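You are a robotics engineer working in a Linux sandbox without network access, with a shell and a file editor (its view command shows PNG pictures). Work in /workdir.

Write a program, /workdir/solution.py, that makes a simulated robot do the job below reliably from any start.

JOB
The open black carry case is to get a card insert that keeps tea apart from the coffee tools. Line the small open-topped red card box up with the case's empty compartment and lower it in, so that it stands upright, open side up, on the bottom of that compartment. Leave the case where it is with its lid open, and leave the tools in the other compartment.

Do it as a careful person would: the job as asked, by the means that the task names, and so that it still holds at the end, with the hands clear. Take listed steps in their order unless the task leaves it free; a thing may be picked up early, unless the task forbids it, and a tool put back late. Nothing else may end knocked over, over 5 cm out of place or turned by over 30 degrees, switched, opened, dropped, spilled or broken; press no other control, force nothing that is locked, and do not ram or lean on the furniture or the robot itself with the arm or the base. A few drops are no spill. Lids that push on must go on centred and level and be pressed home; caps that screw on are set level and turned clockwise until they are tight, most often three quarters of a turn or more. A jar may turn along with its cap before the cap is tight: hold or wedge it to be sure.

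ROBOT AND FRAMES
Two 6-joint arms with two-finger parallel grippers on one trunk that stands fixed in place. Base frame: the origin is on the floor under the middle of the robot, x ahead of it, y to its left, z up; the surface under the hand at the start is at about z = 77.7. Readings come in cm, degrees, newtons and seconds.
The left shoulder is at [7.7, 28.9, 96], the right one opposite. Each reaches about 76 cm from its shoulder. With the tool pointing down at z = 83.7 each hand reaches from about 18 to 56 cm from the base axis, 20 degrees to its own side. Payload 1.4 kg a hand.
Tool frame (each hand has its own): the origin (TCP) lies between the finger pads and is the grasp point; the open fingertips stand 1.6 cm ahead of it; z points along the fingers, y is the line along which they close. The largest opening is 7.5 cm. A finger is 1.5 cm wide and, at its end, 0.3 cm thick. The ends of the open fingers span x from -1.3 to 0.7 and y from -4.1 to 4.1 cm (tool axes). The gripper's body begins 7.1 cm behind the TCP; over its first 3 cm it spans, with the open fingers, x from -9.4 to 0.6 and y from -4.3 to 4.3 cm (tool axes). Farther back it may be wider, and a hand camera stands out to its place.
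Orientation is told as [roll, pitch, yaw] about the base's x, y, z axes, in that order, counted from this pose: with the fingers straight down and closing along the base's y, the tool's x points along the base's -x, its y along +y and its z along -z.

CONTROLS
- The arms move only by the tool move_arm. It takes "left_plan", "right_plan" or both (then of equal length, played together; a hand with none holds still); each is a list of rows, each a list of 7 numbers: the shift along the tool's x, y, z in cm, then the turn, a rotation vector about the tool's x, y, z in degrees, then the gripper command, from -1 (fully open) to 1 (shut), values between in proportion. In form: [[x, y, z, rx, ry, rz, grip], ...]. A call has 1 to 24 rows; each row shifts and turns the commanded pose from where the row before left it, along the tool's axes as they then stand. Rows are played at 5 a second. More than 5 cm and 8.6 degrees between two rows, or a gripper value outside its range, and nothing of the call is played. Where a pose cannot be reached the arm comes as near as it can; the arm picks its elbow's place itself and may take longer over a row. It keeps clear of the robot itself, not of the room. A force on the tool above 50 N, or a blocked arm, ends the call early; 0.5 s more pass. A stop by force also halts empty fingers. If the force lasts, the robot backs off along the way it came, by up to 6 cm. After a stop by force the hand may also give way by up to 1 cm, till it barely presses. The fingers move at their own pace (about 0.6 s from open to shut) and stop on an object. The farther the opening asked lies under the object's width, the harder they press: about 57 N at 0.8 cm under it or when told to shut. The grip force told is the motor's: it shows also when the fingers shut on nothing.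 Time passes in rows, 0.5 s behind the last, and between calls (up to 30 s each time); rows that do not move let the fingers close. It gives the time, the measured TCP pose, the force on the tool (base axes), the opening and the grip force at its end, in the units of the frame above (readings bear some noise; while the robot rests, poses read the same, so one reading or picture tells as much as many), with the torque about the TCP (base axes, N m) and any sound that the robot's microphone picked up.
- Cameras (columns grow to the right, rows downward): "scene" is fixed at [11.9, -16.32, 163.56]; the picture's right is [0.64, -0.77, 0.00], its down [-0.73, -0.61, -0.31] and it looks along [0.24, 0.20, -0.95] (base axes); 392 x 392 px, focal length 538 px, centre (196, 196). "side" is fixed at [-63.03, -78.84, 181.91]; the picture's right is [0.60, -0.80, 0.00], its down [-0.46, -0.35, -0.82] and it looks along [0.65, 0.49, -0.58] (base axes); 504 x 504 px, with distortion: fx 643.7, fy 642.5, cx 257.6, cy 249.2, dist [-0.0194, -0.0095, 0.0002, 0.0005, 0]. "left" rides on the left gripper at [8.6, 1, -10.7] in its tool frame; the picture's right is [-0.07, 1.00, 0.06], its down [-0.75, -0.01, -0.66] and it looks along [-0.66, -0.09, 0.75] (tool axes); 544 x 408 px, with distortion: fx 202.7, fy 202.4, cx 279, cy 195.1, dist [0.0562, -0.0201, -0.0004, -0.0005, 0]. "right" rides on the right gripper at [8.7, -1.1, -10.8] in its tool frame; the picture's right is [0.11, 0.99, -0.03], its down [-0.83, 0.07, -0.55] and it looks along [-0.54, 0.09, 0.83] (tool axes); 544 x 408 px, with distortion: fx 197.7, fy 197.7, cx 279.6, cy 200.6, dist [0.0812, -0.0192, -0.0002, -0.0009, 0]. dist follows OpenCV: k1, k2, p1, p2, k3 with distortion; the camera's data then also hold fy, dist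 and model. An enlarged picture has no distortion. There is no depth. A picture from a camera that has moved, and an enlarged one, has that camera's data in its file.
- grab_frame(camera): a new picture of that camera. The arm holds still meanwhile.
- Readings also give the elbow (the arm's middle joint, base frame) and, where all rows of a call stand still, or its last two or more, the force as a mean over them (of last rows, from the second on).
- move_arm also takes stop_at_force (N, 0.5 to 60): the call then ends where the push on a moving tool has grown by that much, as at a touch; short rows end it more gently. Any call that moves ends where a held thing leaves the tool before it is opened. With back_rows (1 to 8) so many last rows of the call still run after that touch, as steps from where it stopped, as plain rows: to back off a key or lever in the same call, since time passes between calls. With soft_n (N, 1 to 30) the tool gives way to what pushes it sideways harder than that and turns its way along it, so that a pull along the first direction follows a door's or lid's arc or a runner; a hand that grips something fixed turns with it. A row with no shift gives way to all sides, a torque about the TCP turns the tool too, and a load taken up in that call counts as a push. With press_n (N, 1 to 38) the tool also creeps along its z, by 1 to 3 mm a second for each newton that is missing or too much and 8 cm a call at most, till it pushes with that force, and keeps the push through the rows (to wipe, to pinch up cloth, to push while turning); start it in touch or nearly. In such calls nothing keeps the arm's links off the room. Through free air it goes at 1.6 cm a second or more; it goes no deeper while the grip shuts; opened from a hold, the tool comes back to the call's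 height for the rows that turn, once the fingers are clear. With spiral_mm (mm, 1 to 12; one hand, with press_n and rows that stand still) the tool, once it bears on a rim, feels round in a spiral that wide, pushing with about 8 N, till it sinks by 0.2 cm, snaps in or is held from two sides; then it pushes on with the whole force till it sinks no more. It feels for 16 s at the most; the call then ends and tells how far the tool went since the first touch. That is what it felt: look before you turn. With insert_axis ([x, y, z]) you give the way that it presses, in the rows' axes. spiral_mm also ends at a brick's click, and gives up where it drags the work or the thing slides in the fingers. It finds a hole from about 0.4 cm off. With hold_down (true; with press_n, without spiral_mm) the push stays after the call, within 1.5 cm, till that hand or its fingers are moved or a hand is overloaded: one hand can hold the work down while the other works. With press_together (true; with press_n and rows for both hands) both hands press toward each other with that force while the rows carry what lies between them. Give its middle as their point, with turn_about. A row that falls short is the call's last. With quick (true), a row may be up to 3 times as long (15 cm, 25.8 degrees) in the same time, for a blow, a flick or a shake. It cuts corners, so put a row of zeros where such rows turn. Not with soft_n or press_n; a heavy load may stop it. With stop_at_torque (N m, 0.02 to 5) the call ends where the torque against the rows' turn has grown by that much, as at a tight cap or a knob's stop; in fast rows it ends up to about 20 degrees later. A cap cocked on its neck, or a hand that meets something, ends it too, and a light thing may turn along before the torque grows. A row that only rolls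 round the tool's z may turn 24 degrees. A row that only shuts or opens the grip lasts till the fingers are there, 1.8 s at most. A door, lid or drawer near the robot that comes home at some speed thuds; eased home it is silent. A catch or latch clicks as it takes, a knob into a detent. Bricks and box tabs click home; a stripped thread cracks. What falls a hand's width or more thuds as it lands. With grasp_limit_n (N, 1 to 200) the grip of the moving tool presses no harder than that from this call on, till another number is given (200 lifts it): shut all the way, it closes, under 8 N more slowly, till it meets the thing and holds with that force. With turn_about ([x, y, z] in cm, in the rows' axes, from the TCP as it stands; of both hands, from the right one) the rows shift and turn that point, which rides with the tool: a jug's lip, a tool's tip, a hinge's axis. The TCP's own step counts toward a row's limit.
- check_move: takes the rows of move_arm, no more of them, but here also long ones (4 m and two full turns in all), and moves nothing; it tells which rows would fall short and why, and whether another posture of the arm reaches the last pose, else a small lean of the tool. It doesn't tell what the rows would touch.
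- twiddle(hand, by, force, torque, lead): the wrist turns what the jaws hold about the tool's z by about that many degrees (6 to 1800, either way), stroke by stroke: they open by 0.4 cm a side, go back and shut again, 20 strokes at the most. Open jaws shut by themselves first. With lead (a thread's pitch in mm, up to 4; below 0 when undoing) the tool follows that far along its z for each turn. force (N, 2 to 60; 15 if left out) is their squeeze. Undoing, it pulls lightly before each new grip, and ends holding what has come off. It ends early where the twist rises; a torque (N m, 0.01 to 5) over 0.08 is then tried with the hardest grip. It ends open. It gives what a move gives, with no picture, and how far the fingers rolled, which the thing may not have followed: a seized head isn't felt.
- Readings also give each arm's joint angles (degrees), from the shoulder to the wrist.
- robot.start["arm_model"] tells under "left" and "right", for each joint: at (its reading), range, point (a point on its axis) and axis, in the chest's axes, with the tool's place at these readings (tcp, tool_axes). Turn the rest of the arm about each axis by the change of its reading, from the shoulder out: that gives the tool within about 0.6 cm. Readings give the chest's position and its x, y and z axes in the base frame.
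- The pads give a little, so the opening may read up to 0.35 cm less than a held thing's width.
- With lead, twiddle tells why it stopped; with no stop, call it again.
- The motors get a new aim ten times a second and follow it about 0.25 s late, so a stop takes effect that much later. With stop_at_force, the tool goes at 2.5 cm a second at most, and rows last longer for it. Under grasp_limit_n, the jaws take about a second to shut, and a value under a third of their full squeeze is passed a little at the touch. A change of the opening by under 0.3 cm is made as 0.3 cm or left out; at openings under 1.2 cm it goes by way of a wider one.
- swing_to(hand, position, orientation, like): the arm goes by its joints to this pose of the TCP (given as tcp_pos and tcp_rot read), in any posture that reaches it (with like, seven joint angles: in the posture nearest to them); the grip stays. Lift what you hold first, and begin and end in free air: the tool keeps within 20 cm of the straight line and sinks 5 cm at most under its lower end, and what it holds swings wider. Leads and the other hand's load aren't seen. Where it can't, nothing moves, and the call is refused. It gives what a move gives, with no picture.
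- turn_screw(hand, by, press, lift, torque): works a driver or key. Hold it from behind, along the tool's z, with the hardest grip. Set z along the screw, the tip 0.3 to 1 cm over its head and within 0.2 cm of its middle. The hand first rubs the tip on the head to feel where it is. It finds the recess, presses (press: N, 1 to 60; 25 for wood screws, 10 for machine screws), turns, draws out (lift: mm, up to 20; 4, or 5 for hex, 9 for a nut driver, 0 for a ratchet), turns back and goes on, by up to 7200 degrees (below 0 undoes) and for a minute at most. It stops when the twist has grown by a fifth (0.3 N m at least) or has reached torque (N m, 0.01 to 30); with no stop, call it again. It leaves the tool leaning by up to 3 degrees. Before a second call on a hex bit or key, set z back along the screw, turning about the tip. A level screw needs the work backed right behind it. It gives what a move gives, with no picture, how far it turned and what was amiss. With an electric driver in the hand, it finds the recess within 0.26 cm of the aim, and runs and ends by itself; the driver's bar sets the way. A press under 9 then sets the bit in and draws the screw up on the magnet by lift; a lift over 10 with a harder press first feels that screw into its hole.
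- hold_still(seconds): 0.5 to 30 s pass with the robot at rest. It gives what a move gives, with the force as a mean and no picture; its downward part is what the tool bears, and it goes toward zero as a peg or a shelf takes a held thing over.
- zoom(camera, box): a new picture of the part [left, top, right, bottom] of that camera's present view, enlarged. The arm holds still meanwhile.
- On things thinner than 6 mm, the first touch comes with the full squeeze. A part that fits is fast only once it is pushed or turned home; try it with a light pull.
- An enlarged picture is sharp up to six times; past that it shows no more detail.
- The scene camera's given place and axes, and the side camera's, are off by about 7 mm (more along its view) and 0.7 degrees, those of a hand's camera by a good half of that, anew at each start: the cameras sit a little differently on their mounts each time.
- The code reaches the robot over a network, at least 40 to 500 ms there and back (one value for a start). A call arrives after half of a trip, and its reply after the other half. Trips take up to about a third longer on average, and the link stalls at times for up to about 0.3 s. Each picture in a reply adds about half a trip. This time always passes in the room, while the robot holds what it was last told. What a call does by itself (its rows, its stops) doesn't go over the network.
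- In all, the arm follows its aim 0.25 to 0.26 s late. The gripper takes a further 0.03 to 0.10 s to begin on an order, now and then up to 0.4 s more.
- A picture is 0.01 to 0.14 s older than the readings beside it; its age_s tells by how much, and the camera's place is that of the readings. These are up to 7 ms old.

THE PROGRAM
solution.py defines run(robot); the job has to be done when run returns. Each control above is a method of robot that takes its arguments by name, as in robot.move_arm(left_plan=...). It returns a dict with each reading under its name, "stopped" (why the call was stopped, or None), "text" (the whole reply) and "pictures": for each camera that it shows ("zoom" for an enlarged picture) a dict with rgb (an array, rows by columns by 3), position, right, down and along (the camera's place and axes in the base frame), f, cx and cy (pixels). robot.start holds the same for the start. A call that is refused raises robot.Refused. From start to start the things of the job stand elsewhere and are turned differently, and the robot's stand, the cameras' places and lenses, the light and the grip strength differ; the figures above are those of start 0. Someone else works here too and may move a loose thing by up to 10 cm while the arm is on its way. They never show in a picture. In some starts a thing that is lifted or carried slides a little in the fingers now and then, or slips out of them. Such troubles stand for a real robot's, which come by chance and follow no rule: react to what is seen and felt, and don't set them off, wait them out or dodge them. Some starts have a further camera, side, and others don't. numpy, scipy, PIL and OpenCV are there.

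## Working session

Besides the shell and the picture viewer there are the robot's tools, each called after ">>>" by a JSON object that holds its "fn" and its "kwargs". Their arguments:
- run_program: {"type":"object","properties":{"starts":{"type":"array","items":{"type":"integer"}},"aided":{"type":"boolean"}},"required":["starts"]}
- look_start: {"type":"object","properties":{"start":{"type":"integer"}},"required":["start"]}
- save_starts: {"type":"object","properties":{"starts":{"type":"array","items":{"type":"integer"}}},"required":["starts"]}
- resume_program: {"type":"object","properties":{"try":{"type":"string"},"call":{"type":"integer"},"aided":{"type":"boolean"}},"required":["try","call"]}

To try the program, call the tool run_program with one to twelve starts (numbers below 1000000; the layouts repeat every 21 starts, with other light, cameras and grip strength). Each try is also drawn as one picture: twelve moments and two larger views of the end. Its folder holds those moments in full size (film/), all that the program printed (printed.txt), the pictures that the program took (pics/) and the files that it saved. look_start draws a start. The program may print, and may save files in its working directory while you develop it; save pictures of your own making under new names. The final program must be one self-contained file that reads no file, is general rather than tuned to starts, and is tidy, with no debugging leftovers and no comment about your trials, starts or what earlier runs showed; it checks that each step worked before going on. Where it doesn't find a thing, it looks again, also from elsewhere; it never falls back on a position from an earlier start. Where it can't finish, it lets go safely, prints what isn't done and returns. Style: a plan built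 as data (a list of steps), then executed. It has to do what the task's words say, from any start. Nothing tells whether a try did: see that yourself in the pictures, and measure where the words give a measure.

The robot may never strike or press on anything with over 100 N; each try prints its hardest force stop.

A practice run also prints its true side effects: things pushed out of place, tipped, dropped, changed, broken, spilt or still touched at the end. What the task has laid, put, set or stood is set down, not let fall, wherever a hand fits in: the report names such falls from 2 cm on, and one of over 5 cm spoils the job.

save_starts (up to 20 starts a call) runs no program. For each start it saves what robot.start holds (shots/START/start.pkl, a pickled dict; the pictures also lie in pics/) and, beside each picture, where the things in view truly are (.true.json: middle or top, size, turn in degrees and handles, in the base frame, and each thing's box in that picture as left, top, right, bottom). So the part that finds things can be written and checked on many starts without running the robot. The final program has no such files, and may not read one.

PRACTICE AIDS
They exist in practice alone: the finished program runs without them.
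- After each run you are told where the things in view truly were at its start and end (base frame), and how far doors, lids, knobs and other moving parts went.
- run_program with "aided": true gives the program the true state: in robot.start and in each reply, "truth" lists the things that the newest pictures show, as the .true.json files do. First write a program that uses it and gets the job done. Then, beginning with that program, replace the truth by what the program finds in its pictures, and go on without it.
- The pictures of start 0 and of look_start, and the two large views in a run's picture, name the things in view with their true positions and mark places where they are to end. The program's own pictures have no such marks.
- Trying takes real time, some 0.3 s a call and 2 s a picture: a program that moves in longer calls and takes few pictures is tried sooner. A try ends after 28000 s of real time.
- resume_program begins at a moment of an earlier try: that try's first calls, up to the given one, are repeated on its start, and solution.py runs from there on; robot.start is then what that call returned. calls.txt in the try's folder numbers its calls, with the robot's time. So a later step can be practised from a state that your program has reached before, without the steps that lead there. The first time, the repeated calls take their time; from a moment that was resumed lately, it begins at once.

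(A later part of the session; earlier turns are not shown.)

```bash
cd /workdir && cat src/a_geom.py src/b_room.py
```

```text
"""Put the red card box into the empty compartment of the open carry case.

Box and case are found by fitting their shapes to the camera pictures. One hand
pinches a wall of the box, carries it round the lid, lines it up with the
compartment by sight and sets it down. Lengths are in cm; a pose is a 4 x 4 matrix.
"""
from copy import copy
from dataclasses import dataclass
from itertools import product
from typing import NamedTuple

import cv2
import numpy as np
from scipy import ndimage, optimize
from scipy.spatial import ConvexHull
from scipy.spatial.transform import Rotation

UP = np.array([0.0, 0.0, 1.0])
HANDS = ("left", "right")


# ---------------------------------------------------------------- poses

def turn(axis, degrees):
    """Rotation about the x (0), y (1) or z (2) axis; takes arrays of angles."""
    angle = np.radians(np.asarray(degrees, float))
    pose = np.broadcast_to(np.eye(4), angle.shape + (4, 4)).copy()
    i, j = (axis + 1) % 3, (axis + 2) % 3
    pose[..., i, i] = pose[..., j, j] = np.cos(angle)
    pose[..., j, i] = np.sin(angle)
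    pose[..., i, j] = -np.sin(angle)
    return pose


def shift(vector):
    vector = np.asarray(vector, float)
    pose = np.broadcast_to(np.eye(4), vector.shape[:-1] + (4, 4)).copy()
    pose[..., :3, 3] = vector
    return pose


def scale(factor):
    pose = np.eye(4) * np.asarray(factor)[..., None, None]
    pose[..., 3, 3] = 1
    return pose


def nudge(six):
    """Pose from a shift and a rotation vector in degrees."""
    pose = shift(six[..., :3])
    pose[..., :3, :3] = Rotation.from_rotvec(six[..., 3:], degrees=True).as_matrix()
    return pose


def as_six(pose):
    return np.r_[pose[:3, 3], Rotation.from_matrix(pose[:3, :3]).as_rotvec(degrees=True)]


inv = np.linalg.inv


def place(pose, points):
    """Points given in a pose's frame, in the frame that the pose is given in."""
    return points @ np.swapaxes(pose[..., :3, :3], -1, -2) + pose[..., None, :3, 3]


def length(vectors):
    return np.sqrt(np.einsum("...i,...i->...", vectors, vectors))


def unit(vectors):
    return vectors / np.maximum(length(vectors), 1e-9)[..., None]


def yaw_of(pose):
    return np.degrees(np.arctan2(pose[..., 1, 0], pose[..., 0, 0]))


def tilt_of(pose):
    return np.degrees(np.arccos(np.clip(pose[..., 2, 2], -1, 1)))


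def wrap(degrees, period=360.0):
    return (degrees + period / 2) % period - period / 2


def grid(*axes):
    """All combinations of the given values, as rows."""
    return np.stack(np.meshgrid(*axes, indexing="ij"), -1).reshape(-1, len(axes)).astype(float)


# ---------------------------------------------------------------- arm

# Balls (x, y, z, radius) in the tool's frame; a finger's y counts from its pad.
FINGER_BALLS = [(-0.3, 0.1, 0.6, 1.0), (-0.7, 0.6, -2.4, 1.4), (-3.4, 0.4, -2.6, 1.2), (-1.2, 1.0, -5.4, 2.0),
                (-4.8, 1.1, -5.4, 1.8), (-7.6, 1.1, -6.6, 1.7)]
HAND_BALLS = [(x, y, -8.6, 2.3) for x in (-1.5, -7.3) for y in (-2.3, 2.3)] + [
    (-4.4, 0, -11.0, 3.3), (-4.4, 0, -14.0, 3.3), (-8.0, 0, -10.8, 2.0), (1.5, 0, -11.4, 1.4), (5.0, 0, -11.4, 1.4)]


class Arm:
    """Kinematics of one arm. A posture is [swivel, shoulder, elbow, wrist pitch,
    wrist yaw, roll] in degrees as the motors read them, counted alike for both arms;
    the joints truly stand `error` beyond that."""

    def __init__(self, hand, start):
        model = start["arm_model"][hand]
        points = np.array(model["point"]) + start["chest position"]
        tcp = np.array(model["tcp"]) + start["chest position"]
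        roll_axis = np.array(model["axis"][6])
        wrist = points[6] + roll_axis * ((points[5] - points[6]) @ roll_axis)
        upper, fore = points[3] - points[1], points[4] - points[3]
        self.side = 1 if hand == "left" else -1
        self.foot = np.r_[points[0][:2], points[1][2]]
        self.links = [length(v) for v in (points[1] - self.foot, upper, fore, wrist - points[4])]
        self.wrist = np.array(model["tool_axes"]) @ (wrist - tcp)
        self.camera = np.array(model["tool_axes"]) @ (start["pictures"][hand]["position"] - tcp)
        crook = np.degrees(np.arccos(unit(upper) @ unit(fore))) - model["at"][3]
        ranges = np.array(model["range"])[[0, 1, 3, 4, 5, 6]]
        ranges[0] = np.sort(-self.side * ranges[0])
        ranges += np.array([0, 0, crook, -crook, -90, 0])[:, None]
        ranges[2, 0] = 15.0
        ranges[4] = np.clip(ranges[4], -75, 75)
        self.low, self.high = ranges.T
        self.error = np.zeros(6)

    def forward(self, q):
        """The tool's pose, and the places of shoulder, elbow and both wrist joints."""
        q = q + self.error
        swivel = np.radians(q[..., 0])
        ahead = np.stack([np.cos(swivel), np.sin(swivel), 0 * swivel], -1)
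        pitch = np.cumsum(q[..., 1:4], -1)
        joints = [self.foot + self.links[0] * ahead]
        for k in range(3):
            angle = np.radians(pitch[..., k, None])
            joints.append(joints[-1] + self.links[k + 1] * (np.sin(angle) * ahead + np.cos(angle) * UP))
        tool = turn(2, q[..., 0]) @ turn(1, pitch[..., 2]) @ turn(0, q[..., 4]) @ turn(2, q[..., 5])
        tool[..., :3, 3] = joints[-1] - tool[..., :3, :3] @ self.wrist
        return tool, np.stack(joints, -2)

    def inverse(self, tool):
        """The posture for a tool pose, and how many degrees it has to spare."""
        wrist = tool[..., :3, 3] + tool[..., :3, :3] @ self.wrist - self.foot
        swivel = np.degrees(np.arctan2(wrist[..., 1], wrist[..., 0]))
        rest = turn(2, -swivel) @ tool
        pitch = np.arctan2(rest[..., 0, 2], rest[..., 2, 2]) % (2 * np.pi)
        yaw = -np.arcsin(np.clip(rest[..., 1, 2], -1, 1))
        roll = np.arctan2(rest[..., 1, 0], rest[..., 1, 1])
        offset, upper, fore, last = self.links
        out = length(wrist[..., :2]) - offset - last * np.sin(pitch)
        rise = wrist[..., 2] - last * np.cos(pitch)
        span = np.hypot(out, rise)
        elbow = np.arccos(np.clip((span ** 2 - upper ** 2 - fore ** 2) / (2 * upper * fore), -1, 1))
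        shoulder = np.arctan2(out, rise) - np.arctan2(fore * np.sin(elbow), upper + fore * np.cos(elbow))
        q = np.stack([swivel, *np.degrees([shoulder, elbow, pitch - shoulder - elbow, yaw, roll])], -1) - self.error
        return q, self.spare(q) - 3 * np.maximum(span - upper - fore, 0)

    def spare(self, q):
        return np.minimum(q - self.low, self.high - q).min(-1)

    def balls(self, q, opening, load=None):
        """Centres and radii of balls that cover fingers, hand and arm, in that order,
        and last the load (balls in the tool's frame)."""
        fingers = [(x, side * (opening / 2 + y), z, r) for x, y, z, r in FINGER_BALLS for side in (-1, 1)]
        hand = np.array(fingers + HAND_BALLS + [(*(self.camera + (0.6, 0, -0.8)), 1.9)])
        tool, joints = self.forward(q)
        shoulder, elbow, knuckle, wrist = np.moveaxis(joints, -2, 0)
        across = turn(2, q[..., 0])[..., :3, 1]
        fore = unit(knuckle - elbow)
        crook = elbow + 5.8 * np.cross(fore, across) + 1.4 * fore
        motor = wrist + 5.6 * np.cross(unit(wrist - knuckle), across)
        arm = [(motor, 3.4), (wrist, 3.6), ((wrist + knuckle) / 2, 4.2), (knuckle, 4.2)]
        arm += [(crook + (knuckle - crook) * t, 3.2) for t in np.linspace(0, 0.84, 6)]
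        arm += [(shoulder + (elbow - shoulder) * t, 3.9) for t in (0.25, 0.5, 0.75, 1)]
        centres = [place(tool, hand[:, :3]), np.stack([centre for centre, _ in arm], -2)]
        radii = [hand[:, 3], [radius for _, radius in arm]]
        if load is not None:
            centres.append(place(tool, load[:, :3]))
            radii.append(load[:, 3])
        return np.concatenate(centres, -2), np.concatenate(radii)


# ---------------------------------------------------------------- things

# Proportions of the things; their size and the table's height are taken from the pictures.
# Box frame: middle of its bottom, x along its length.
# Case frame: middle of its bottom, x along the hinge, y toward the hinge.
BOX_HALF_LENGTH, BOX_HALF_WIDTH, BOX_HEIGHT, RIM_HEIGHT = 7.0, 3.3, 7.8, 8.15
CASE_HALF, CASE_CORNER, CASE_WALL = np.array([15.5, 10.5]), 3.8, 1.3
CASE_HEIGHT, CASE_FLOOR, CASE_CONTENTS, LID_DEPTH = 5.1, 0.8, 4.4, 3.6
COMPARTMENT_MIDDLE = 7.6
BOX_CORNERS = grid((-BOX_HALF_LENGTH, BOX_HALF_LENGTH), (-BOX_HALF_WIDTH, BOX_HALF_WIDTH), (0, BOX_HEIGHT))
BOX_BALLS = np.vstack([grid(np.linspace(-6.3, 6.3, 5), (-2.6, 2.6), (0.8, 7.0), (1.0,)),
                       grid((-3.4, 3.4), (0,), (3.9,), (3.9,))])


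@dataclass
class Case:
    pose: np.ndarray
    size: float
    lid_angle: float

    @property
    def table(self):
        return self.pose[2, 3]

    def seat(self, side, offset=0.0):
        """Pose of the box standing in one compartment, shifted along the hinge."""
        spot = [side * COMPARTMENT_MIDDLE * self.size + offset, 0, CASE_FLOOR * self.size]
        return self.pose @ shift(spot) @ turn(2, 90)


def lid_frame(angle):
    """Middle of the lid's rim in the case's frame, with z into the lid."""
    hinge = np.array([0, CASE_HALF[1] + 0.1, CASE_HEIGHT + 0.1])
    return shift(hinge) @ turn(0, -angle) @ shift([0, -hinge[1], 0])


# ---------------------------------------------------------------- clearance

def outline_distance(points, half, corner=0.0):
    """Signed distance in x and y from a rectangle with round corners."""
    x, y = (np.abs(points[..., k]) - half[k] + corner for k in (0, 1))
    return np.hypot(np.maximum(x, 0), np.maximum(y, 0)) + np.minimum(np.maximum(x, y), 0) - corner


def prism_distance(sideways, z, low, high):
    """Signed distance from an upright body, given that from its outline."""
    upward = np.maximum(low - z, z - high)
    return np.hypot(np.maximum(sideways, 0), np.maximum(upward, 0)) + np.minimum(np.maximum(sideways, upward), 0)


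class Room:
    """What an arm has to keep clear of. Away from the box, the case and the ground
    between them and the robot, the table is taken to be full of tall things."""
    CLUTTER_HEIGHT = 24.0
    MAP_ORIGIN, MAP_SIZE = np.array([-30.0, -110.0]), (160, 220)

    def __init__(self, case, box_places, other_arm=None):
        self.case, self.other_arm = case, other_arm
        angles = np.linspace(0, 2 * np.pi, 24)
        ring = 11.5 * np.c_[np.cos(angles), np.sin(angles)]
        round_case = place(case.pose, grid((-19, 19), (-14, 19), (0,)) * case.size)[:, :2]
        outline = np.vstack([round_case, [(6, -42), (6, 42)]] + [spot[:2] + ring for spot in box_places])
        free = np.zeros(self.MAP_SIZE, np.uint8)
        cv2.fillConvexPoly(free, cv2.convexHull(np.int32(np.round(outline - self.MAP_ORIGIN)[:, ::-1])), 1)
        free[:int(26 - self.MAP_ORIGIN[0])] = 1
        self.free = ndimage.gaussian_filter(
            ndimage.distance_transform_edt(free) - ndimage.distance_transform_edt(1 - free), 1)

    def gaps(self, centres, radii, box=None):
        """For each ball, its gap to the lid, to low things, to the robot and to the clutter."""
        size = self.case.size
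        local = place(inv(self.case.pose), centres) / size
        edge = outline_distance(local, CASE_HALF, CASE_CORNER)
        wall = np.abs(edge + CASE_WALL / 2) - CASE_WALL / 2
        height = local[..., 2]
        low = np.minimum(prism_distance(wall, height, -9, CASE_HEIGHT), prism_distance(edge, height, -9, CASE_CONTENTS))
        low = np.minimum(low, height)
        if box is not None:
            inside = place(inv(box), centres) / size
            edge = outline_distance(inside, (BOX_HALF_LENGTH, BOX_HALF_WIDTH))
            low = np.minimum(low, prism_distance(edge, inside[..., 2], 0, BOX_HEIGHT))

        local = place(inv(lid_frame(self.case.lid_angle)), local)
        edge = outline_distance(local, CASE_HALF + 0.2, CASE_CORNER)
        wall = np.abs(edge + CASE_WALL / 2) - CASE_WALL / 2
        lid = np.minimum(prism_distance(wall, local[..., 2], 0, LID_DEPTH),
                         prism_distance(edge, local[..., 2], LID_DEPTH - 1.2, LID_DEPTH))
        lid = np.minimum(lid, length(local - (0, CASE_HALF[1] + 0.8, 1.2)) - 1.5)

        robot = prism_distance(outline_distance(centres, (15.5, 45)), centres[..., 2], 78, 87)
        robot = np.minimum(robot, length(centres[..., :2] - (-6, 0)) - 5)
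        if self.other_arm is not None:
            others, other_radii = self.other_arm
            squares = (centres ** 2).sum(-1)[..., None] + (others ** 2).sum(-1) - 2 * centres @ others.T
            robot = np.minimum(robot, (np.sqrt(np.abs(squares)) - other_radii).min(-1))

        cells = np.moveaxis(centres[..., :2] - self.MAP_ORIGIN, -1, 0)
        aside = ndimage.map_coordinates(self.free, cells, order=1, mode="nearest")
        clutter = prism_distance(aside, height * size, -99, self.CLUTTER_HEIGHT * size)
        return lid * size - radii, low * size - radii, robot - radii, clutter - radii


def lack(have, want):
    """The square of what is missing."""
    return np.maximum(want - have, 0) ** 2


# ---------------------------------------------------------------- grasps

PICK_OPENING, RELEASE_OPENING = 4.2, 2.8
HOVER = 8.0             # of the hand over the grasp, and of the box over its seat
FINGERTIPS = 6          # the first balls of a hand


class Wall(NamedTuple):
    """A wall of the box. Its upper part is a flap that leans inward."""
    heading: float
    distance: float     # of the flap from the box's middle
    flap_lean: float
    half_length: float  # of its rim
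    depth: float        # of a pinching TCP under the rim


WALLS = [Wall(0, 2.95, 2, 6.3, 1.2), Wall(90, 6.5, 7, 2.6, 0.9)]


@dataclass
class Grasp:
    """A way to move the box: the hand, its pose in the box's frame, and the box's
    pose before and after (the box looks the same turned by half a turn)."""
    hand: str
    tool: np.ndarray
    source: np.ndarray
    target: np.ndarray
    cost: float


def pinches(size):
    """Tool poses that pinch a wall of the box, leaning in that wall's plane, and how poor each is.
    A finger is a wedge, which has to pass between the two neighbouring walls."""
    poses, costs = [], []
    for wall, lean, side, offset in product(WALLS, range(-15, 56, 5), (-1, 1), (0, -2.5)):
        angle = np.radians([lean, 45 - lean])
        front, back = ((0.7, 1.6) + wall.depth * np.sin(angle)) / np.cos(angle)
        play = wall.half_length * size - (front + back) / 2 + offset
        if play > 0.5:
            spot = [offset + (front - back) / 2, side * wall.distance * size, RIM_HEIGHT * size - wall.depth]
            poses.append(turn(2, wall.heading) @ shift(spot) @ turn(0, side * wall.flap_lean) @ turn(1, 180 - lean))
            costs.append(((lean - 10) / 25) ** 2 + lack(40, lean) / 80 + 0.4 * offset ** 2 + 5 * lack(play, 1.8))
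    return np.array(poses), np.array(costs)


def station_cost(arm, room, boxes, tools, opening):
    """How awkward it is to hold the box by these tool poses, at these poses and over them."""
    total = 0.0
    for height in (0.0, HOVER):
        q, spare = arm.inverse(boxes @ shift(height * UP) @ tools)
        cost = np.full(spare.shape, np.inf)
        reached = spare > 1
        lid, low, robot, clutter = room.gaps(*arm.balls(q[reached], opening))
        lid, low = lid[..., FINGERTIPS:].min(-1, initial=99), low[..., FINGERTIPS:].min(-1, initial=99)
        cost[reached] = (0.4 * lack(lid, 5) + 4 * lack(lid, 2) + 1.5 * lack(low, 2) + 20 * lack(low, 0.5)
                         + lack(robot.min(-1, initial=99), 4) + 0.1 * lack(clutter.min(-1, initial=99), 1)
                         + 0.04 * lack(spare[reached], 10) + 0.002 * lack(q[reached][..., 2], 45))
        total = total + cost
    return total


def either_way(poses):
    poses = np.reshape(poses, (-1, 4, 4))
    return np.concatenate([poses, poses @ turn(2, 180)])


def choose_grasp(arms, room, box, seats, seat_costs, stopovers):
    """The best grasp that takes the box to one of the seats or, where that is much
    more awkward than two moves, to a stopover on the table."""
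    tools, tool_costs = pinches(room.case.size)
    sources, seats = either_way(box), either_way(seats)
    pick, put = {}, {}
    for hand, arm in arms.items():
        pick[hand] = station_cost(arm, room, sources[:, None], tools, PICK_OPENING) + tool_costs / 2
        put[hand] = station_cost(arm, room, seats[:, None], tools, RELEASE_OPENING) + tool_costs / 2
        put[hand] += np.tile(seat_costs, 2)[:, None]

    def best(targets, costs):
        options = []
        for hand in arms:
            total = pick[hand].min(0) + costs[hand]
            target, tool = np.unravel_index(total.argmin(), total.shape)
            source = pick[hand][:, tool].argmin()
            options.append(Grasp(hand, tools[tool], sources[source], targets[target], total.min()))
        return min(options, key=lambda grasp: grasp.cost)

    direct = best(seats, put)
    if direct.cost < 18 or not len(stopovers):
        return direct
    spots = either_way(stopovers)
    there = {hand: station_cost(arm, room, spots[:, None], tools, PICK_OPENING) + tool_costs / 2
             for hand, arm in arms.items()}
    onward = np.min([(there[hand] + put[hand].min(0)).min(1) for hand in arms], 0).reshape(2, -1).min(0)
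    onward = np.tile(onward + 12 + 0.3 * length(stopovers[:, :3, 3] - box[:3, 3]), 2)
    relay = best(spots, {hand: there[hand] + onward[:, None] for hand in arms})
    return min(direct, relay, key=lambda grasp: grasp.cost)


def stopovers_near(room, spot):
    """Poses on the table near a spot where the box has stood, no nearer to the table's front."""
    size = room.case.size
    cells = grid((0, 2, 4, 7), (-3, 0, 3, 6, 9), np.arange(0, 180, 15))
    poses = shift(np.c_[cells[:, :2] + spot[:2], np.full(len(cells), room.case.table)]) @ turn(2, cells[:, 2])
    centres = place(poses, BOX_BALLS[:, :3] * size)
    lid, _, _, clutter = room.gaps(centres, BOX_BALLS[:, 3])
    tray = outline_distance(place(inv(room.case.pose), centres), CASE_HALF * size, CASE_CORNER) - BOX_BALLS[:, 3]
    return poses[(np.minimum(lid, tray).min(-1) > 2.5) & (clutter.min(-1) > 0)]


# ---------------------------------------------------------------- paths

JOINT_REACH = np.radians([45.0, 40.0, 35.0, 22.0, 17.0, 12.0])     # cm per degree


def resample(path, count):
    run = np.r_[0, np.cumsum(length(np.diff(path, axis=0) * JOINT_REACH) + 1e-6)]
    return np.stack([np.interp(np.linspace(0, run[-1], count), run, joint) for joint in np.transpose(path)], -1)


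def plan_path(arm, room, start, goal, opening, box=None, held=None):
    """Postures from start to goal that keep clear of the room and of a standing box.
    A held box (its pose in the tool's frame) is kept low and upright.
    Also gives the smallest gap on the way, beyond what the ends have."""
    count, stiffness = 28, 0.15
    load = None
    if held is not None:
        load = np.c_[place(held, BOX_BALLS[:, :3] * room.case.size), BOX_BALLS[:, 3]]

    def trouble(q):
        lid, low, robot, clutter = room.gaps(*arm.balls(q, opening, load), box)
        cost = (0.5 * lack(lid, 4.5) + 3 * lack(lid, 2) + lack(low, 4) + 3 * lack(low, 2)
                + lack(robot, 4) + 0.1 * lack(clutter, 1)).sum(-1)
        cost += 0.2 * (lack(q - arm.low, 7) + lack(arm.high - q, 7)).sum(-1)
        if held is not None:
            pose = arm.forward(q)[0] @ held
            cost += 0.02 * lack(5, tilt_of(pose)) + 0.1 * (pose[..., 2, 3] - room.case.table)
        return cost

    def total(flat):
        inner = flat.reshape(-1, 6) / JOINT_REACH
        steps = np.diff(np.vstack([start, inner, goal]), axis=0) * JOINT_REACH
        costs = trouble(inner[:, None] + np.vstack([np.zeros(6), np.diag(0.01 / JOINT_REACH)]))
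        slope = (costs[:, 1:] - costs[:, :1]) / 0.01 + 2 * stiffness * (steps[:-1] - steps[1:])
        return costs[:, 0].sum() + stiffness * (steps ** 2).sum(), slope.ravel()

    def narrowest(path):
        gaps = np.min(room.gaps(*arm.balls(resample(path, 120), opening, load), box)[:3], (0, 2))
        return gaps.min() + max(2 - min(gaps[0], gaps[-1]), 0) if arm.spare(path[1:-1]).min() > -1 else -np.inf

    def drafts():
        """The best of many rough paths, first with small detours and then with wider and higher ones."""
        random = np.random.default_rng(0)
        for spread, rise in ((10, 4), (16, 8), (8, 22)):
            share = random.uniform(0.1, 0.9, (1500, 1))
            ways = shift(random.normal(0, spread, (1500, 3)) + rise * UP)
            detours, spare = arm.inverse(ways @ arm.forward(start + share * (goal - start))[0])
            usable = np.flatnonzero((spare > 3) & (trouble(detours) < 25))
            paths = [resample([start, goal], count)]
            for pair in random.choice(usable, (160, 2)) if len(usable) else []:
                paths.append(resample([start, *detours[pair[np.argsort(share[pair, 0])]], goal], count))
            paths = np.array(paths)
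            ranks = trouble(paths).sum(-1) + stiffness * ((np.diff(paths, axis=1) * JOINT_REACH) ** 2).sum((1, 2))
            yield from paths[np.argsort(ranks)[:5]]

    results = []
    for draft in drafts():
        found = optimize.minimize(total, (draft[1:-1] * JOINT_REACH).ravel(), jac=True, method="L-BFGS-B",
                                  options={"maxiter": 70})
        path = np.vstack([start, found.x.reshape(-1, 6) / JOINT_REACH, goal])
        results.append((path, narrowest(path)))
        if results[-1][1] > 1.8:
            break
    return max(results, key=lambda result: result[1])
```

```bash
cd /workdir && cat src/c_vision.py
```

```text
# ---------------------------------------------------------------- shapes

BLACK, RED, PRINTED, OPENING = range(4)      # what lies on the inner side of an edge
SURENESS = np.array([1.0, 0.5, 0.1, 1.0])     # that such an edge stands out


def ring(half, corner, height):
    """Points round a level rectangle with round corners."""
    angles = np.radians([0, 30, 60, 90] if corner else [0])
    quarter = np.asarray(half) - corner + corner * np.c_[np.cos(angles), np.sin(angles)]
    return [(x * a, y * b, height) for x, y in quarter for a in (-1, 1) for b in (-1, 1)]


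class Shell:
    """A convex body through the given rings, open at the first, with points along its edges.
    `kinds` are those of the edges at its mouth, its sides and its foot."""

    def __init__(self, rings, kinds, spacing):
        corners = np.vstack([ring(*sizes) for sizes in rings])
        hull = ConvexHull(corners)
        is_mouth = (np.abs(corners[hull.simplices, 2] - corners[0, 2]) < 1e-6).all(1)
        points, steps, faces = [], [], []
        for face, neighbours in enumerate(hull.neighbors):
            for k, other in enumerate(neighbours):
                if face < other and length(hull.equations[face] - hull.equations[other]) > 1e-4:
                    a, b = corners[np.delete(hull.simplices[face], k)]
                    count = int(length(b - a) / spacing) + 1
                    points += list(a + (b - a) * (np.arange(count)[:, None] + 0.5) / count)
                    steps += [(b - a) / count] * count
                    faces += [(face, other)] * count
        self.points, self.steps = np.array(points), np.array(steps)
        self.normals = hull.equations[np.array(faces), :3]
        self.at_mouth = is_mouth[np.array(faces)]
        self.kinds = np.select([self.at_mouth, np.isclose(self.points[:, 2:], corners[-1, 2])], kinds[::2], kinds[1])
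        self.planes, first = np.unique(hull.equations.round(4), axis=0, return_index=True)
        self.mouth = is_mouth[first].argmax()

    def outline(self, eye):
        """The edges that show from a place in the body's frame."""
        rays = unit(eye - self.points)
        slant = np.einsum("nfi,ni->nf", self.normals, rays) - 0.06 * (self.kinds == OPENING)
        facing = slant > 0
        crease = facing.all(1) & (self.kinds == OPENING).any(1)
        shown = np.flatnonzero(crease | (facing[:, 0] != facing[:, 1]))
        side = (facing * (1 + self.at_mouth))[shown].argmax(1)
        inner, outer, kinds = self.normals[shown, side], self.normals[shown, 1 - side], self.kinds[shown, side]
        across = np.cross(self.steps[shown], rays[shown])
        beyond = outer - inner * (outer * inner).sum(1, keepdims=True)
        outward = unit(across) * np.sign((across * beyond).sum(1, keepdims=True))
        # Seen from low down, the far rim has the room behind it rather than the table.
        weight = np.where((kinds == OPENING) & ~crease[shown], np.minimum(slant[shown, side] / 0.3, 1), 1)
        return Outline(self.points[shown], outward, unit(self.steps[shown]), weight * length(across), kinds)

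    def hides(self, points, eye, also_behind=False):
        """Which of the points the body covers, or else stands behind."""
        heights = points @ self.planes[:, :3].T + self.planes[:, 3] - 0.3
        slopes = (eye - points) @ self.planes[:, :3].T + 1e-9
        leaves = np.where(slopes > 0, -heights / slopes, np.inf)
        enters = np.where(slopes < 0, -heights / slopes, -np.inf).max(1)
        if also_behind:
            return enters < np.minimum(leaves.min(1), 1)
        through_mouth = (enters < 0) & (leaves.argmin(1) == self.mouth)
        return (np.maximum(enters, 0) < np.minimum(leaves.min(1), 1)) & ~through_mouth


class Outline(NamedTuple):
    """Short pieces of a body's edges."""
    points: np.ndarray
    outward: np.ndarray
    along: np.ndarray
    lengths: np.ndarray
    kinds: np.ndarray

    def only(self, chosen):
        return Outline(*(column[chosen] for column in self))


SHELLS = {
    "tray": Shell([((15.5, 10.6), 3.25, 5.1), ((15.05, 10.05), 2.85, 1.2), ((14.05, 9.3), 2.3, 0.0)], [BLACK] * 3, 2.5),
    "lid": Shell([((15.5, 10.6), 3.3, 0.0), ((15.05, 10.15), 3.0, 2.35), ((14.15, 8.9), 2.4, 3.35)], [BLACK] * 3, 2.5),
    "box": Shell([((6.28, 2.62), 0, 8.15), ((6.8, 3.2), 0, 4.5), ((6.8, 3.2), 0, 0.0)], [OPENING, RED, PRINTED], 1.0),
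}
PARTS = {"case": ("tray", "lid"), "box": ("box",)}


# ---------------------------------------------------------------- pictures

class View:
    """One picture, with its camera's data and the arms as they stood."""

    def __init__(self, camera, picture, body):
        self.camera = camera
        self.pose = np.eye(4)
        self.pose[:3] = np.transpose([picture[key] for key in ("right", "down", "along", "position")])
        self.focal = np.array([picture["f"], picture.get("fy", picture["f"])], np.float32)
        self.centre = np.array([picture["cx"], picture["cy"]], np.float32)
        self.bulge = np.array(picture.get("dist", (0, 0))[:2], np.float32)
        self.rgb = cv2.GaussianBlur(np.asarray(picture["rgb"], np.float32), (0, 0), 0.7)
        self.size = np.array(self.rgb.shape[1::-1])
        red, green, blue = np.moveaxis(np.log(self.rgb + 15), -1, 0)
        warmth, crimson = red - 0.67 * green - 0.33 * blue, red - green - 0.4 * np.maximum(green - blue, 0)
        self.colours = np.stack([red, warmth, crimson - np.percentile(crimson, 85)], -1)
        self.postures = {hand: body.posture(hand) for hand in HANDS}
        self.balls = {hand: body.models[hand].balls(body.posture(hand), body.width(hand)) for hand in HANDS}

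    def pixels(self, points):
        """Where points in the camera's frame show, and whether that is in the picture."""
        x, y, z = np.moveaxis(points, -1, 0)
        near = 1 / np.maximum(z, 0.1)
        squared = np.minimum((x * x + y * y) * near * near, 3)
        near *= 1 + squared * (self.bulge[0] + squared * self.bulge[1])
        column, row = x * near * self.focal[0] + self.centre[0], y * near * self.focal[1] + self.centre[1]
        return column, row, (z > 2) & (column > 1) & (row > 1) & (column < self.size[0] - 1) & (row < self.size[1] - 1)

    def read(self, image, points):
        column, row, inside = self.pixels(points.astype(np.float32))
        flat = (-1, np.prod(column.shape[1:]))
        values = cv2.remap(image, column.reshape(flat) - 0.5, row.reshape(flat) - 0.5, cv2.INTER_LINEAR,
                           borderMode=cv2.BORDER_REPLICATE)
        return values.reshape(column.shape + (3,)), inside


def contrast(inner, outer, kinds):
    """How well the colours on both sides of an edge suit its kind, from -1 to 1."""
    light, warmth, crimson = np.moveaxis(outer - inner, -1, 0)
    on_black = np.maximum(-light / 0.35 - 1.3 - np.maximum(4 * outer[..., 1] - 1.2, 0), 0)
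    less_red = np.maximum(-crimson, -warmth) / 0.22
    strength = np.choose(kinds, [(light + warmth) / 0.6, on_black + less_red, on_black, on_black + warmth / 0.25])
    return np.tanh(strength * np.abs(strength))


def evidence(view, outline, poses, reach, samples=3):
    """For each pose in the camera's frame, the length of outline that has a fitting edge
    within reach, less a share of the length that has none."""
    if not len(outline.points):
        return np.zeros(len(poses))
    offsets = reach * (np.arange(samples) + 0.75) / samples * np.array([[-1], [1]])
    points = (outline.points + offsets[..., None, None] * outline.outward).astype(np.float32)
    colours, inside = view.read(view.colours, place(poses.astype(np.float32), points.reshape(-1, 3)))
    colours, inside = colours.reshape(-1, *points.shape), inside.reshape(-1, *points.shape[:-1])
    fit = np.maximum(contrast(colours[:, 0], colours[:, 1], outline.kinds), -0.5) - 0.25 * SURENESS[outline.kinds]
    return (fit * inside[:, 0] * inside[:, 1]).mean(1) @ outline.lengths


def redness(view, poses):
    """For each pose of the box in the camera's frame, the share of it that is redder than most of the picture."""
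    colours, inside = view.read(view.colours, place(poses, grid((-6, -3, 0, 3, 6), (-2, 0, 2), (1, 4, 7))))
    return (np.clip(colours[..., 2] / 0.2 - 0.25, 0, 1) * inside).mean(1)


@dataclass
class Edges:
    """Points of a part, each with the plane through the camera in which it was seen."""
    view: View
    part: str
    points: np.ndarray
    planes: np.ndarray
    spread: np.ndarray      # in radians
    lengths: np.ndarray
    sureness: np.ndarray
    strength: np.ndarray


def find_edges(view, part, outline, pose, reach):
    """Looks across the outline, up to `reach` cm either way, for the edge in the picture."""
    points = place(pose, outline.points)
    outward, along = outline.outward @ pose[:3, :3].T, outline.along @ pose[:3, :3].T
    pixel = length(points) / view.focal[0]
    step = np.maximum(reach / 10, 0.5 * pixel)
    line = points[:, None] + (np.arange(-15, 16) * step[:, None])[..., None] * outward[:, None]
    colours, inside = view.read(view.colours, line)
    colours = ndimage.uniform_filter1d(colours, 3, axis=1)
    fit = np.maximum(contrast(colours[:, :-8], colours[:, 8:], outline.kinds[:, None]), 0)
    fit *= inside[:, :-8] & inside[:, 8:]
    rgb = view.read(view.rgb, line)[0]
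    sharpness = np.sqrt(length(rgb[:, 5:-3] - rgb[:, 3:-5]))
    best = 1 + (fit * sharpness * np.exp(-(np.arange(-11, 12) / 12) ** 2))[:, 1:-1].argmax(1)
    rows = np.arange(len(points))
    before, peak, after = (sharpness[rows, best + k] for k in (-1, 0, 1))
    between = np.clip(0.5 * (after - before) / np.maximum(2 * peak - before - after, 1e-6), -0.7, 0.7)
    seen = points + ((best - 11 + between) * step)[:, None] * outward
    spread = np.hypot(np.where(outline.kinds == BLACK, 0.13, 0.08), 0.5 * pixel) / length(points)
    return Edges(view, part, outline.points, unit(np.cross(seen, along)), spread, outline.lengths,
                 SURENESS[outline.kinds], fit[rows, best])


# ---------------------------------------------------------------- estimate

# Layout of the estimated values. Joint and camera errors are against the readings.
CASE_SPOT, TABLE, SIZE, LID_ANGLE, BOX_SIZE, BOX_POSE = [0, 1, 2], 3, 4, 5, 6, np.arange(7, 13)
SPOT = {"case": CASE_SPOT, "box": BOX_POSE[[0, 1, 5]]}
SEARCH_REACH = {"case": 2.8, "box": 1.5}
JOINT_ERROR = {"left": np.arange(13, 19), "right": np.arange(19, 25)}
CAMERA_ERROR = {"left": np.arange(25, 31), "right": np.arange(31, 37), "scene": np.arange(37, 43)}
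JOINT_DOUBT = np.array([1.0, 1.0, 1.5, 2.5, 2.5, 2.5])


class Rest(NamedTuple):
    """A way in which the box may be at rest."""
    height: float       # of its middle over the table
    roll: float
    pitch: float
    doubt: tuple        # of these three
    handicap: float     # in merit, as it is the less likely


RESTS = [
    Rest(3.9, 0, 0, (0.15, 0.5, 0.5), 0),       # upright on the table
    Rest(4.7, 0, 0, (0.3, 2, 2), 2),            # upright in the case
    Rest(3.5, 90, 0, (0.6, 5, 2), 2),           # on its side
    Rest(6.0, 40, 0, (1.2, 15, 8), 6),          # leaning on something with its side
    Rest(6.5, 0, 18, (1.2, 12, 10), 6),         # with one end up on something
    Rest(8.5, 0, 0, (1.2, 10, 8), 6),           # across the case's walls
]


@dataclass
class Match:
    """The values with which a thing fits one picture best."""
    x: np.ndarray
    covariance: np.ndarray
    edges: list
    expected: float     # length of outline that should show
    seen: float         # length of outline that does
    surprise: float

    @property
    def merit(self):
        return self.seen - 0.45 * self.expected - 0.25 * self.surprise - 1


class Estimate:
    """Where case, box, hands and cameras truly are, with the covariance of it all.
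    It begins with a rough table height and size, and with no place for either thing."""

    def __init__(self, models):
        self.models = models
        self.x, doubt = np.zeros(43), np.zeros(43)
        self.x[[TABLE, SIZE, LID_ANGLE, BOX_SIZE]] = 75, 1, 105, 1
        doubt[:13] = [30, 30, 90, 6, 0.07, 3, 0.02] + [1] * 6
        for hand in HANDS:
            doubt[JOINT_ERROR[hand]] = JOINT_DOUBT
            doubt[CAMERA_ERROR[hand]] = 0.25, 0.25, 0.35, 0.3, 0.3, 0.3
        doubt[CAMERA_ERROR["scene"]] = 0.5, 0.5, 0.9, 0.5, 0.5, 0.5
        self.covariance = np.diag(doubt ** 2)
        self.covariance[TABLE, SIZE] = self.covariance[SIZE, TABLE] = 0.95 * doubt[TABLE] * doubt[SIZE]
        self.known, self.holder, self.hold = set(), None, np.eye(4)

    def copy(self):
        twin = copy(self)
        twin.x, twin.covariance, twin.known = self.x.copy(), self.covariance.copy(), set(self.known)
        return twin

    def assume(self, values, guess, doubt):
        self.x[values] = guess
        self.covariance[values] = self.covariance[:, values] = 0
        self.loosen(values, doubt)

    def loosen(self, values, doubt):
        self.covariance[values, values] += np.square(doubt)

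    def tool(self, hand, postures, x):
        return self.models[hand].forward(postures[hand] + x[..., JOINT_ERROR[hand]])[0]

    def correction(self, hand, postures, x):
        """Takes a hand from where the motors read it to where it is."""
        return self.tool(hand, postures, x) @ inv(self.models[hand].forward(postures[hand])[0])

    def camera(self, view, x):
        pose = view.pose @ nudge(x[..., CAMERA_ERROR[view.camera]])
        return self.correction(view.camera, view.postures, x) @ pose if view.camera in HANDS else pose

    def pose(self, part, postures, x):
        """Pose and size of a part."""
        table, size = shift(x[..., TABLE, None] * UP), x[..., SIZE]
        if part == "box":
            six = x[..., BOX_POSE]
            base = self.tool(self.holder, postures, x) if self.holder else table
            turned = turn(2, six[..., 5]) @ turn(1, six[..., 4]) @ turn(0, six[..., 3])
            return base @ shift(six[..., :3]) @ turned @ self.hold, size * x[..., BOX_SIZE]
        tray = table @ shift(x[..., CASE_SPOT] * (1, 1, 0)) @ turn(2, x[..., CASE_SPOT[2]])
        return (tray if part == "tray" else tray @ scale(size) @ lid_frame(x[..., LID_ANGLE]) @ scale(1 / size)), size

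    def seen_from(self, view, part, x, camera=None):
        """Takes a part's points to the camera's frame."""
        pose, size = self.pose(part, view.postures, x)
        return inv(self.camera(view, x) if camera is None else camera) @ pose @ scale(size)

    def outline(self, view, part, x, screens=None):
        """The part's outline, as far as the given parts, or else all that is known, don't hide it."""
        pose = self.seen_from(view, part, x)
        outline = SHELLS[part].outline(inv(pose)[:3, 3])
        points = place(pose, outline.points)
        hidden = np.zeros(len(points), bool) if screens else self.arms_hide(view, points, x, part != "box")
        for other in screens or [name for thing in self.known for name in PARTS[thing]]:
            if other != part:
                back = inv(self.seen_from(view, other, x))
                hidden |= SHELLS[other].hides(place(back, points), back[:3, 3], "box" not in (part, other))
        return outline.only(~hidden)

    def arms_hide(self, view, points, x, also_behind):
        hidden = np.zeros(len(points), bool)
        for hand, (centres, radii) in view.balls.items():
            centres = place(inv(self.camera(view, x)) @ self.correction(hand, view.postures, x), centres)
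            ahead = unit(points) @ centres.T
            crossed = (length(centres) ** 2 - ahead ** 2 < radii ** 2) & (ahead > radii)
            hidden |= (crossed & (also_behind | (ahead - radii / 2 < length(points)[:, None]))).any(1)
        return hidden

    def align(self, view, thing):
        """The likely values that best lay the thing's outline on the picture."""
        random = np.random.default_rng(0)
        root = np.linalg.cholesky(self.covariance)
        probe = self.x + np.vstack([np.zeros(len(root)), 0.01 * root.T])
        rays = np.hstack([unit(place(self.seen_from(view, part, probe), SHELLS[part].points[::6]))
                          for part in PARTS[thing]])
        distance = length(self.seen_from(view, PARTS[thing][0], self.x)[:3, 3])
        modes, sway, _ = np.linalg.svd((rays[1:] - rays[0]).reshape(len(root), -1), full_matrices=False)
        modes, sway = (root @ modes[:, :7]).T, sway[:7] * 100 * distance / np.sqrt(rays.shape[1])
        trials, reach = random.normal(0, 1.3, (900, 7)), np.clip(0.6 * sway[0], 0.5, SEARCH_REACH[thing])
        best = trials[0] = np.zeros(7)
        while True:
            x = self.x + trials @ modes
            camera = self.camera(view, x)
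            score = sum(evidence(view, self.outline(view, part, self.x + best @ modes),
                                 self.seen_from(view, part, x, camera), reach, 2) for part in PARTS[thing])
            elite = trials[np.argsort(0.5 * (trials ** 2).sum(1) - score)[:20]]
            best = elite[0]
            if reach < 0.55:
                return self.x + best @ modes
            reach *= 0.75
            parents = elite[random.integers(0, 20, (3, 300))]
            noise = random.normal(0, 1, (300, 7)) * np.minimum(0.25 * reach / sway, 0.5)
            trials = np.vstack([elite, parents[0] + 0.5 * (parents[1] - parents[2]) + noise])

    def misses(self, edges, x):
        rays = unit(place(self.seen_from(edges.view, edges.part, x), edges.points))
        return (rays * edges.planes).sum(-1) / edges.spread

    def solve(self, all_edges, x, tolerance):
        """Values and covariance that agree best with this estimate and with the edges."""
        prior = inv(self.covariance)
        for _ in range(3):
            probe = x + np.vstack([np.zeros(len(x)), 1e-4 * np.eye(len(x))])
            curvature, slope = prior.copy(), prior @ (x - self.x)
            for edges in all_edges:
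                misses = self.misses(edges, probe)
                rates = (misses[1:] - misses[0]) / 1e-4
                weights = 0.15 * edges.lengths * edges.strength / (1 + (misses[0] / tolerance) ** 2) ** 2
                curvature += (rates * weights) @ rates.T
                slope += (rates * weights) @ misses[0]
            x = x - np.linalg.solve(curvature, slope)
        return x, inv(curvature)

    def match(self, view, thing):
        """Fits the thing to the picture, without taking the result over."""
        x = self.align(view, thing)
        for reach, tolerance in ((0.9, 8), (0.6, 5), (0.4, 3.5)):
            found = []
            for part in PARTS[thing]:
                outline, pose = self.outline(view, part, x), self.seen_from(view, part, x)
                outline = outline.only(view.pixels(place(pose, outline.points))[2])
                if len(outline.points):
                    found.append(find_edges(view, part, outline, pose, reach))
            x, covariance = self.solve(found, x, tolerance)
        expected = sum(edges.lengths @ edges.sureness for edges in found)
        seen = sum((edges.lengths * edges.sureness * edges.strength)[np.abs(self.misses(edges, x)) < 2].sum()
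                   for edges in found)
        surprise = (x - self.x) @ np.linalg.solve(self.covariance, x - self.x)
        return Match(x, covariance, found, expected, seen, surprise)

    def observe(self, views, things):
        """Takes over what the pictures show of the things, the surest first.
        Gives the merit of what was seen, and of what was missed, for each thing."""
        before, taken = self.copy(), []
        seen, missed = dict.fromkeys(things, 0.0), dict.fromkeys(things, 0.0)
        pairs = [(view, thing) for view in views for thing in things]
        while pairs:
            matches = [self.match(*pair) for pair in pairs]
            best = np.argmax([match.merit for match in matches])
            if matches[best].merit < 0:
                for (_, thing), match in zip(pairs, matches):
                    missed[thing] += match.expected - match.seen
                break
            taken += matches[best].edges
            self.x, self.covariance = before.solve(taken, matches[best].x, 3.5)
            seen[pairs.pop(best)[1]] += matches[best].merit
        return seen, missed

    def candidates(self, view, thing, spots):
        """The most promising of many spots (x, y, yaw) for the thing in one picture."""
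        bigger = self.covariance[SIZE] / np.sqrt(self.covariance[SIZE, SIZE])
        steps = (-1.0, 0.0, 1.0) if bigger[SIZE] > 0.03 else (0.0,)
        x = np.vstack([np.tile(self.x + step * bigger, (len(spots), 1)) for step in steps])
        x[:, SPOT[thing]] = spots = np.tile(spots, (len(steps), 1))
        poses = {part: self.seen_from(view, part, x, self.camera(view, self.x)) for part in PARTS[thing]}
        first = poses[PARTS[thing][0]]
        bearings = np.round(3 * unit(np.einsum("nij,ni->nj", first[:, :3, :3], first[:, :3, 3]))) @ (1, 8, 64)
        score = np.zeros(len(x))
        for bearing in np.unique(bearings):
            alike = np.flatnonzero(bearings == bearing)
            for part in PARTS[thing]:
                outline = self.outline(view, part, x[alike[len(alike) // 2]], PARTS[thing])
                score[alike] += evidence(view, outline.only(np.s_[::2]), poses[part][alike], SEARCH_REACH[thing], 2)
            if thing == "box":
                score[alike] += 20 * redness(view, first[alike])
        found = []
        for _ in range(4):
            found.append(spots[score.argmax()])
            apart = spots - found[-1]
            score[(length(apart[:, :2]) < 5) & (np.abs(wrap(apart[:, 2])) < 30)] = -np.inf
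        return found

    def search(self, views, thing):
        """Looks for the thing all over the table. Gives the estimate with it, and its merit."""
        step, yaws = 3.0, np.arange(0, 360, 12)
        if thing == "box":
            step, yaws = 1.5, np.arange(0, 360 if tilt_of(self.hold) > 1 else 180, 15)
        spots = grid(np.arange(24, 80, step), np.arange(-48, 48, step), yaws)
        trials = []
        for view in views:
            for spot in self.candidates(view, thing, spots):
                trial = self.copy()
                trial.known.add(thing)
                trial.assume(SPOT[thing], spot, (step, step, 8))
                match = trial.match(view, thing)
                trial.assume(SPOT[thing], match.x[SPOT[thing]], (3, 3, 8))
                trials.append((match.merit, trial))
        trials = [trial for _, trial in sorted(trials, key=lambda entry: -entry[0])[:4]]
        results = [trial.observe(views, [thing]) for trial in trials]
        merits = np.array([seen[thing] - 0.1 * missed[thing] for seen, missed in results])
        for view in views if thing == "box" else ():
            merits += 7 * redness(view, np.array([trial.seen_from(view, "box", trial.x) for trial in trials]))
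        return trials[np.argmax(merits)], max(merits)

    def shine(self, view, side):
        """The share of a compartment that is much brighter than its lining, as the tools are."""
        spots = grid(np.arange(-5.5, 5.6, 0.4), np.arange(-7.5, 7.6, 0.4), (1,))
        points = place(self.seen_from(view, "tray", self.x), spots + (side * COMPARTMENT_MIDDLE, 0, CASE_FLOOR))
        colours, shown = view.read(view.colours, points[None])
        shown = shown[0] & ~self.arms_hide(view, points, self.x, True)
        for part in SHELLS:
            back = inv(self.seen_from(view, part, self.x))
            shown &= ~SHELLS[part].hides(place(back, points), back[:3, 3])
        light = colours[0, shown, 0]
        return (light > np.median(light) + 0.7).sum() / len(spots) if shown.any() else 0.0

    def forget_box(self, rest=RESTS[0]):
        self.known.discard("box")
        self.holder = None
        self.hold = turn(0, rest.roll) @ turn(1, rest.pitch) @ shift(-BOX_HEIGHT / 2 * self.x[SIZE] * UP)
        self.assume(BOX_POSE, (0, 0, rest.height * self.x[SIZE], 0, 0, 0), (1, 1, *rest.doubt, 1))

    def fix_box_to(self, hand, hold):
        self.holder, self.hold = hand, hold
        self.assume(BOX_POSE, 0, (0.4, 0.6, 0.4, 3, 5, 3))

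    def stand_box(self, pose, height):
        self.holder, self.hold = None, np.eye(4)
        self.assume(BOX_POSE, [*pose[:2, 3], height - self.x[TABLE], 0, 0, yaw_of(pose)], (0.8, 0.8, 0.5, 3, 3, 4))
```

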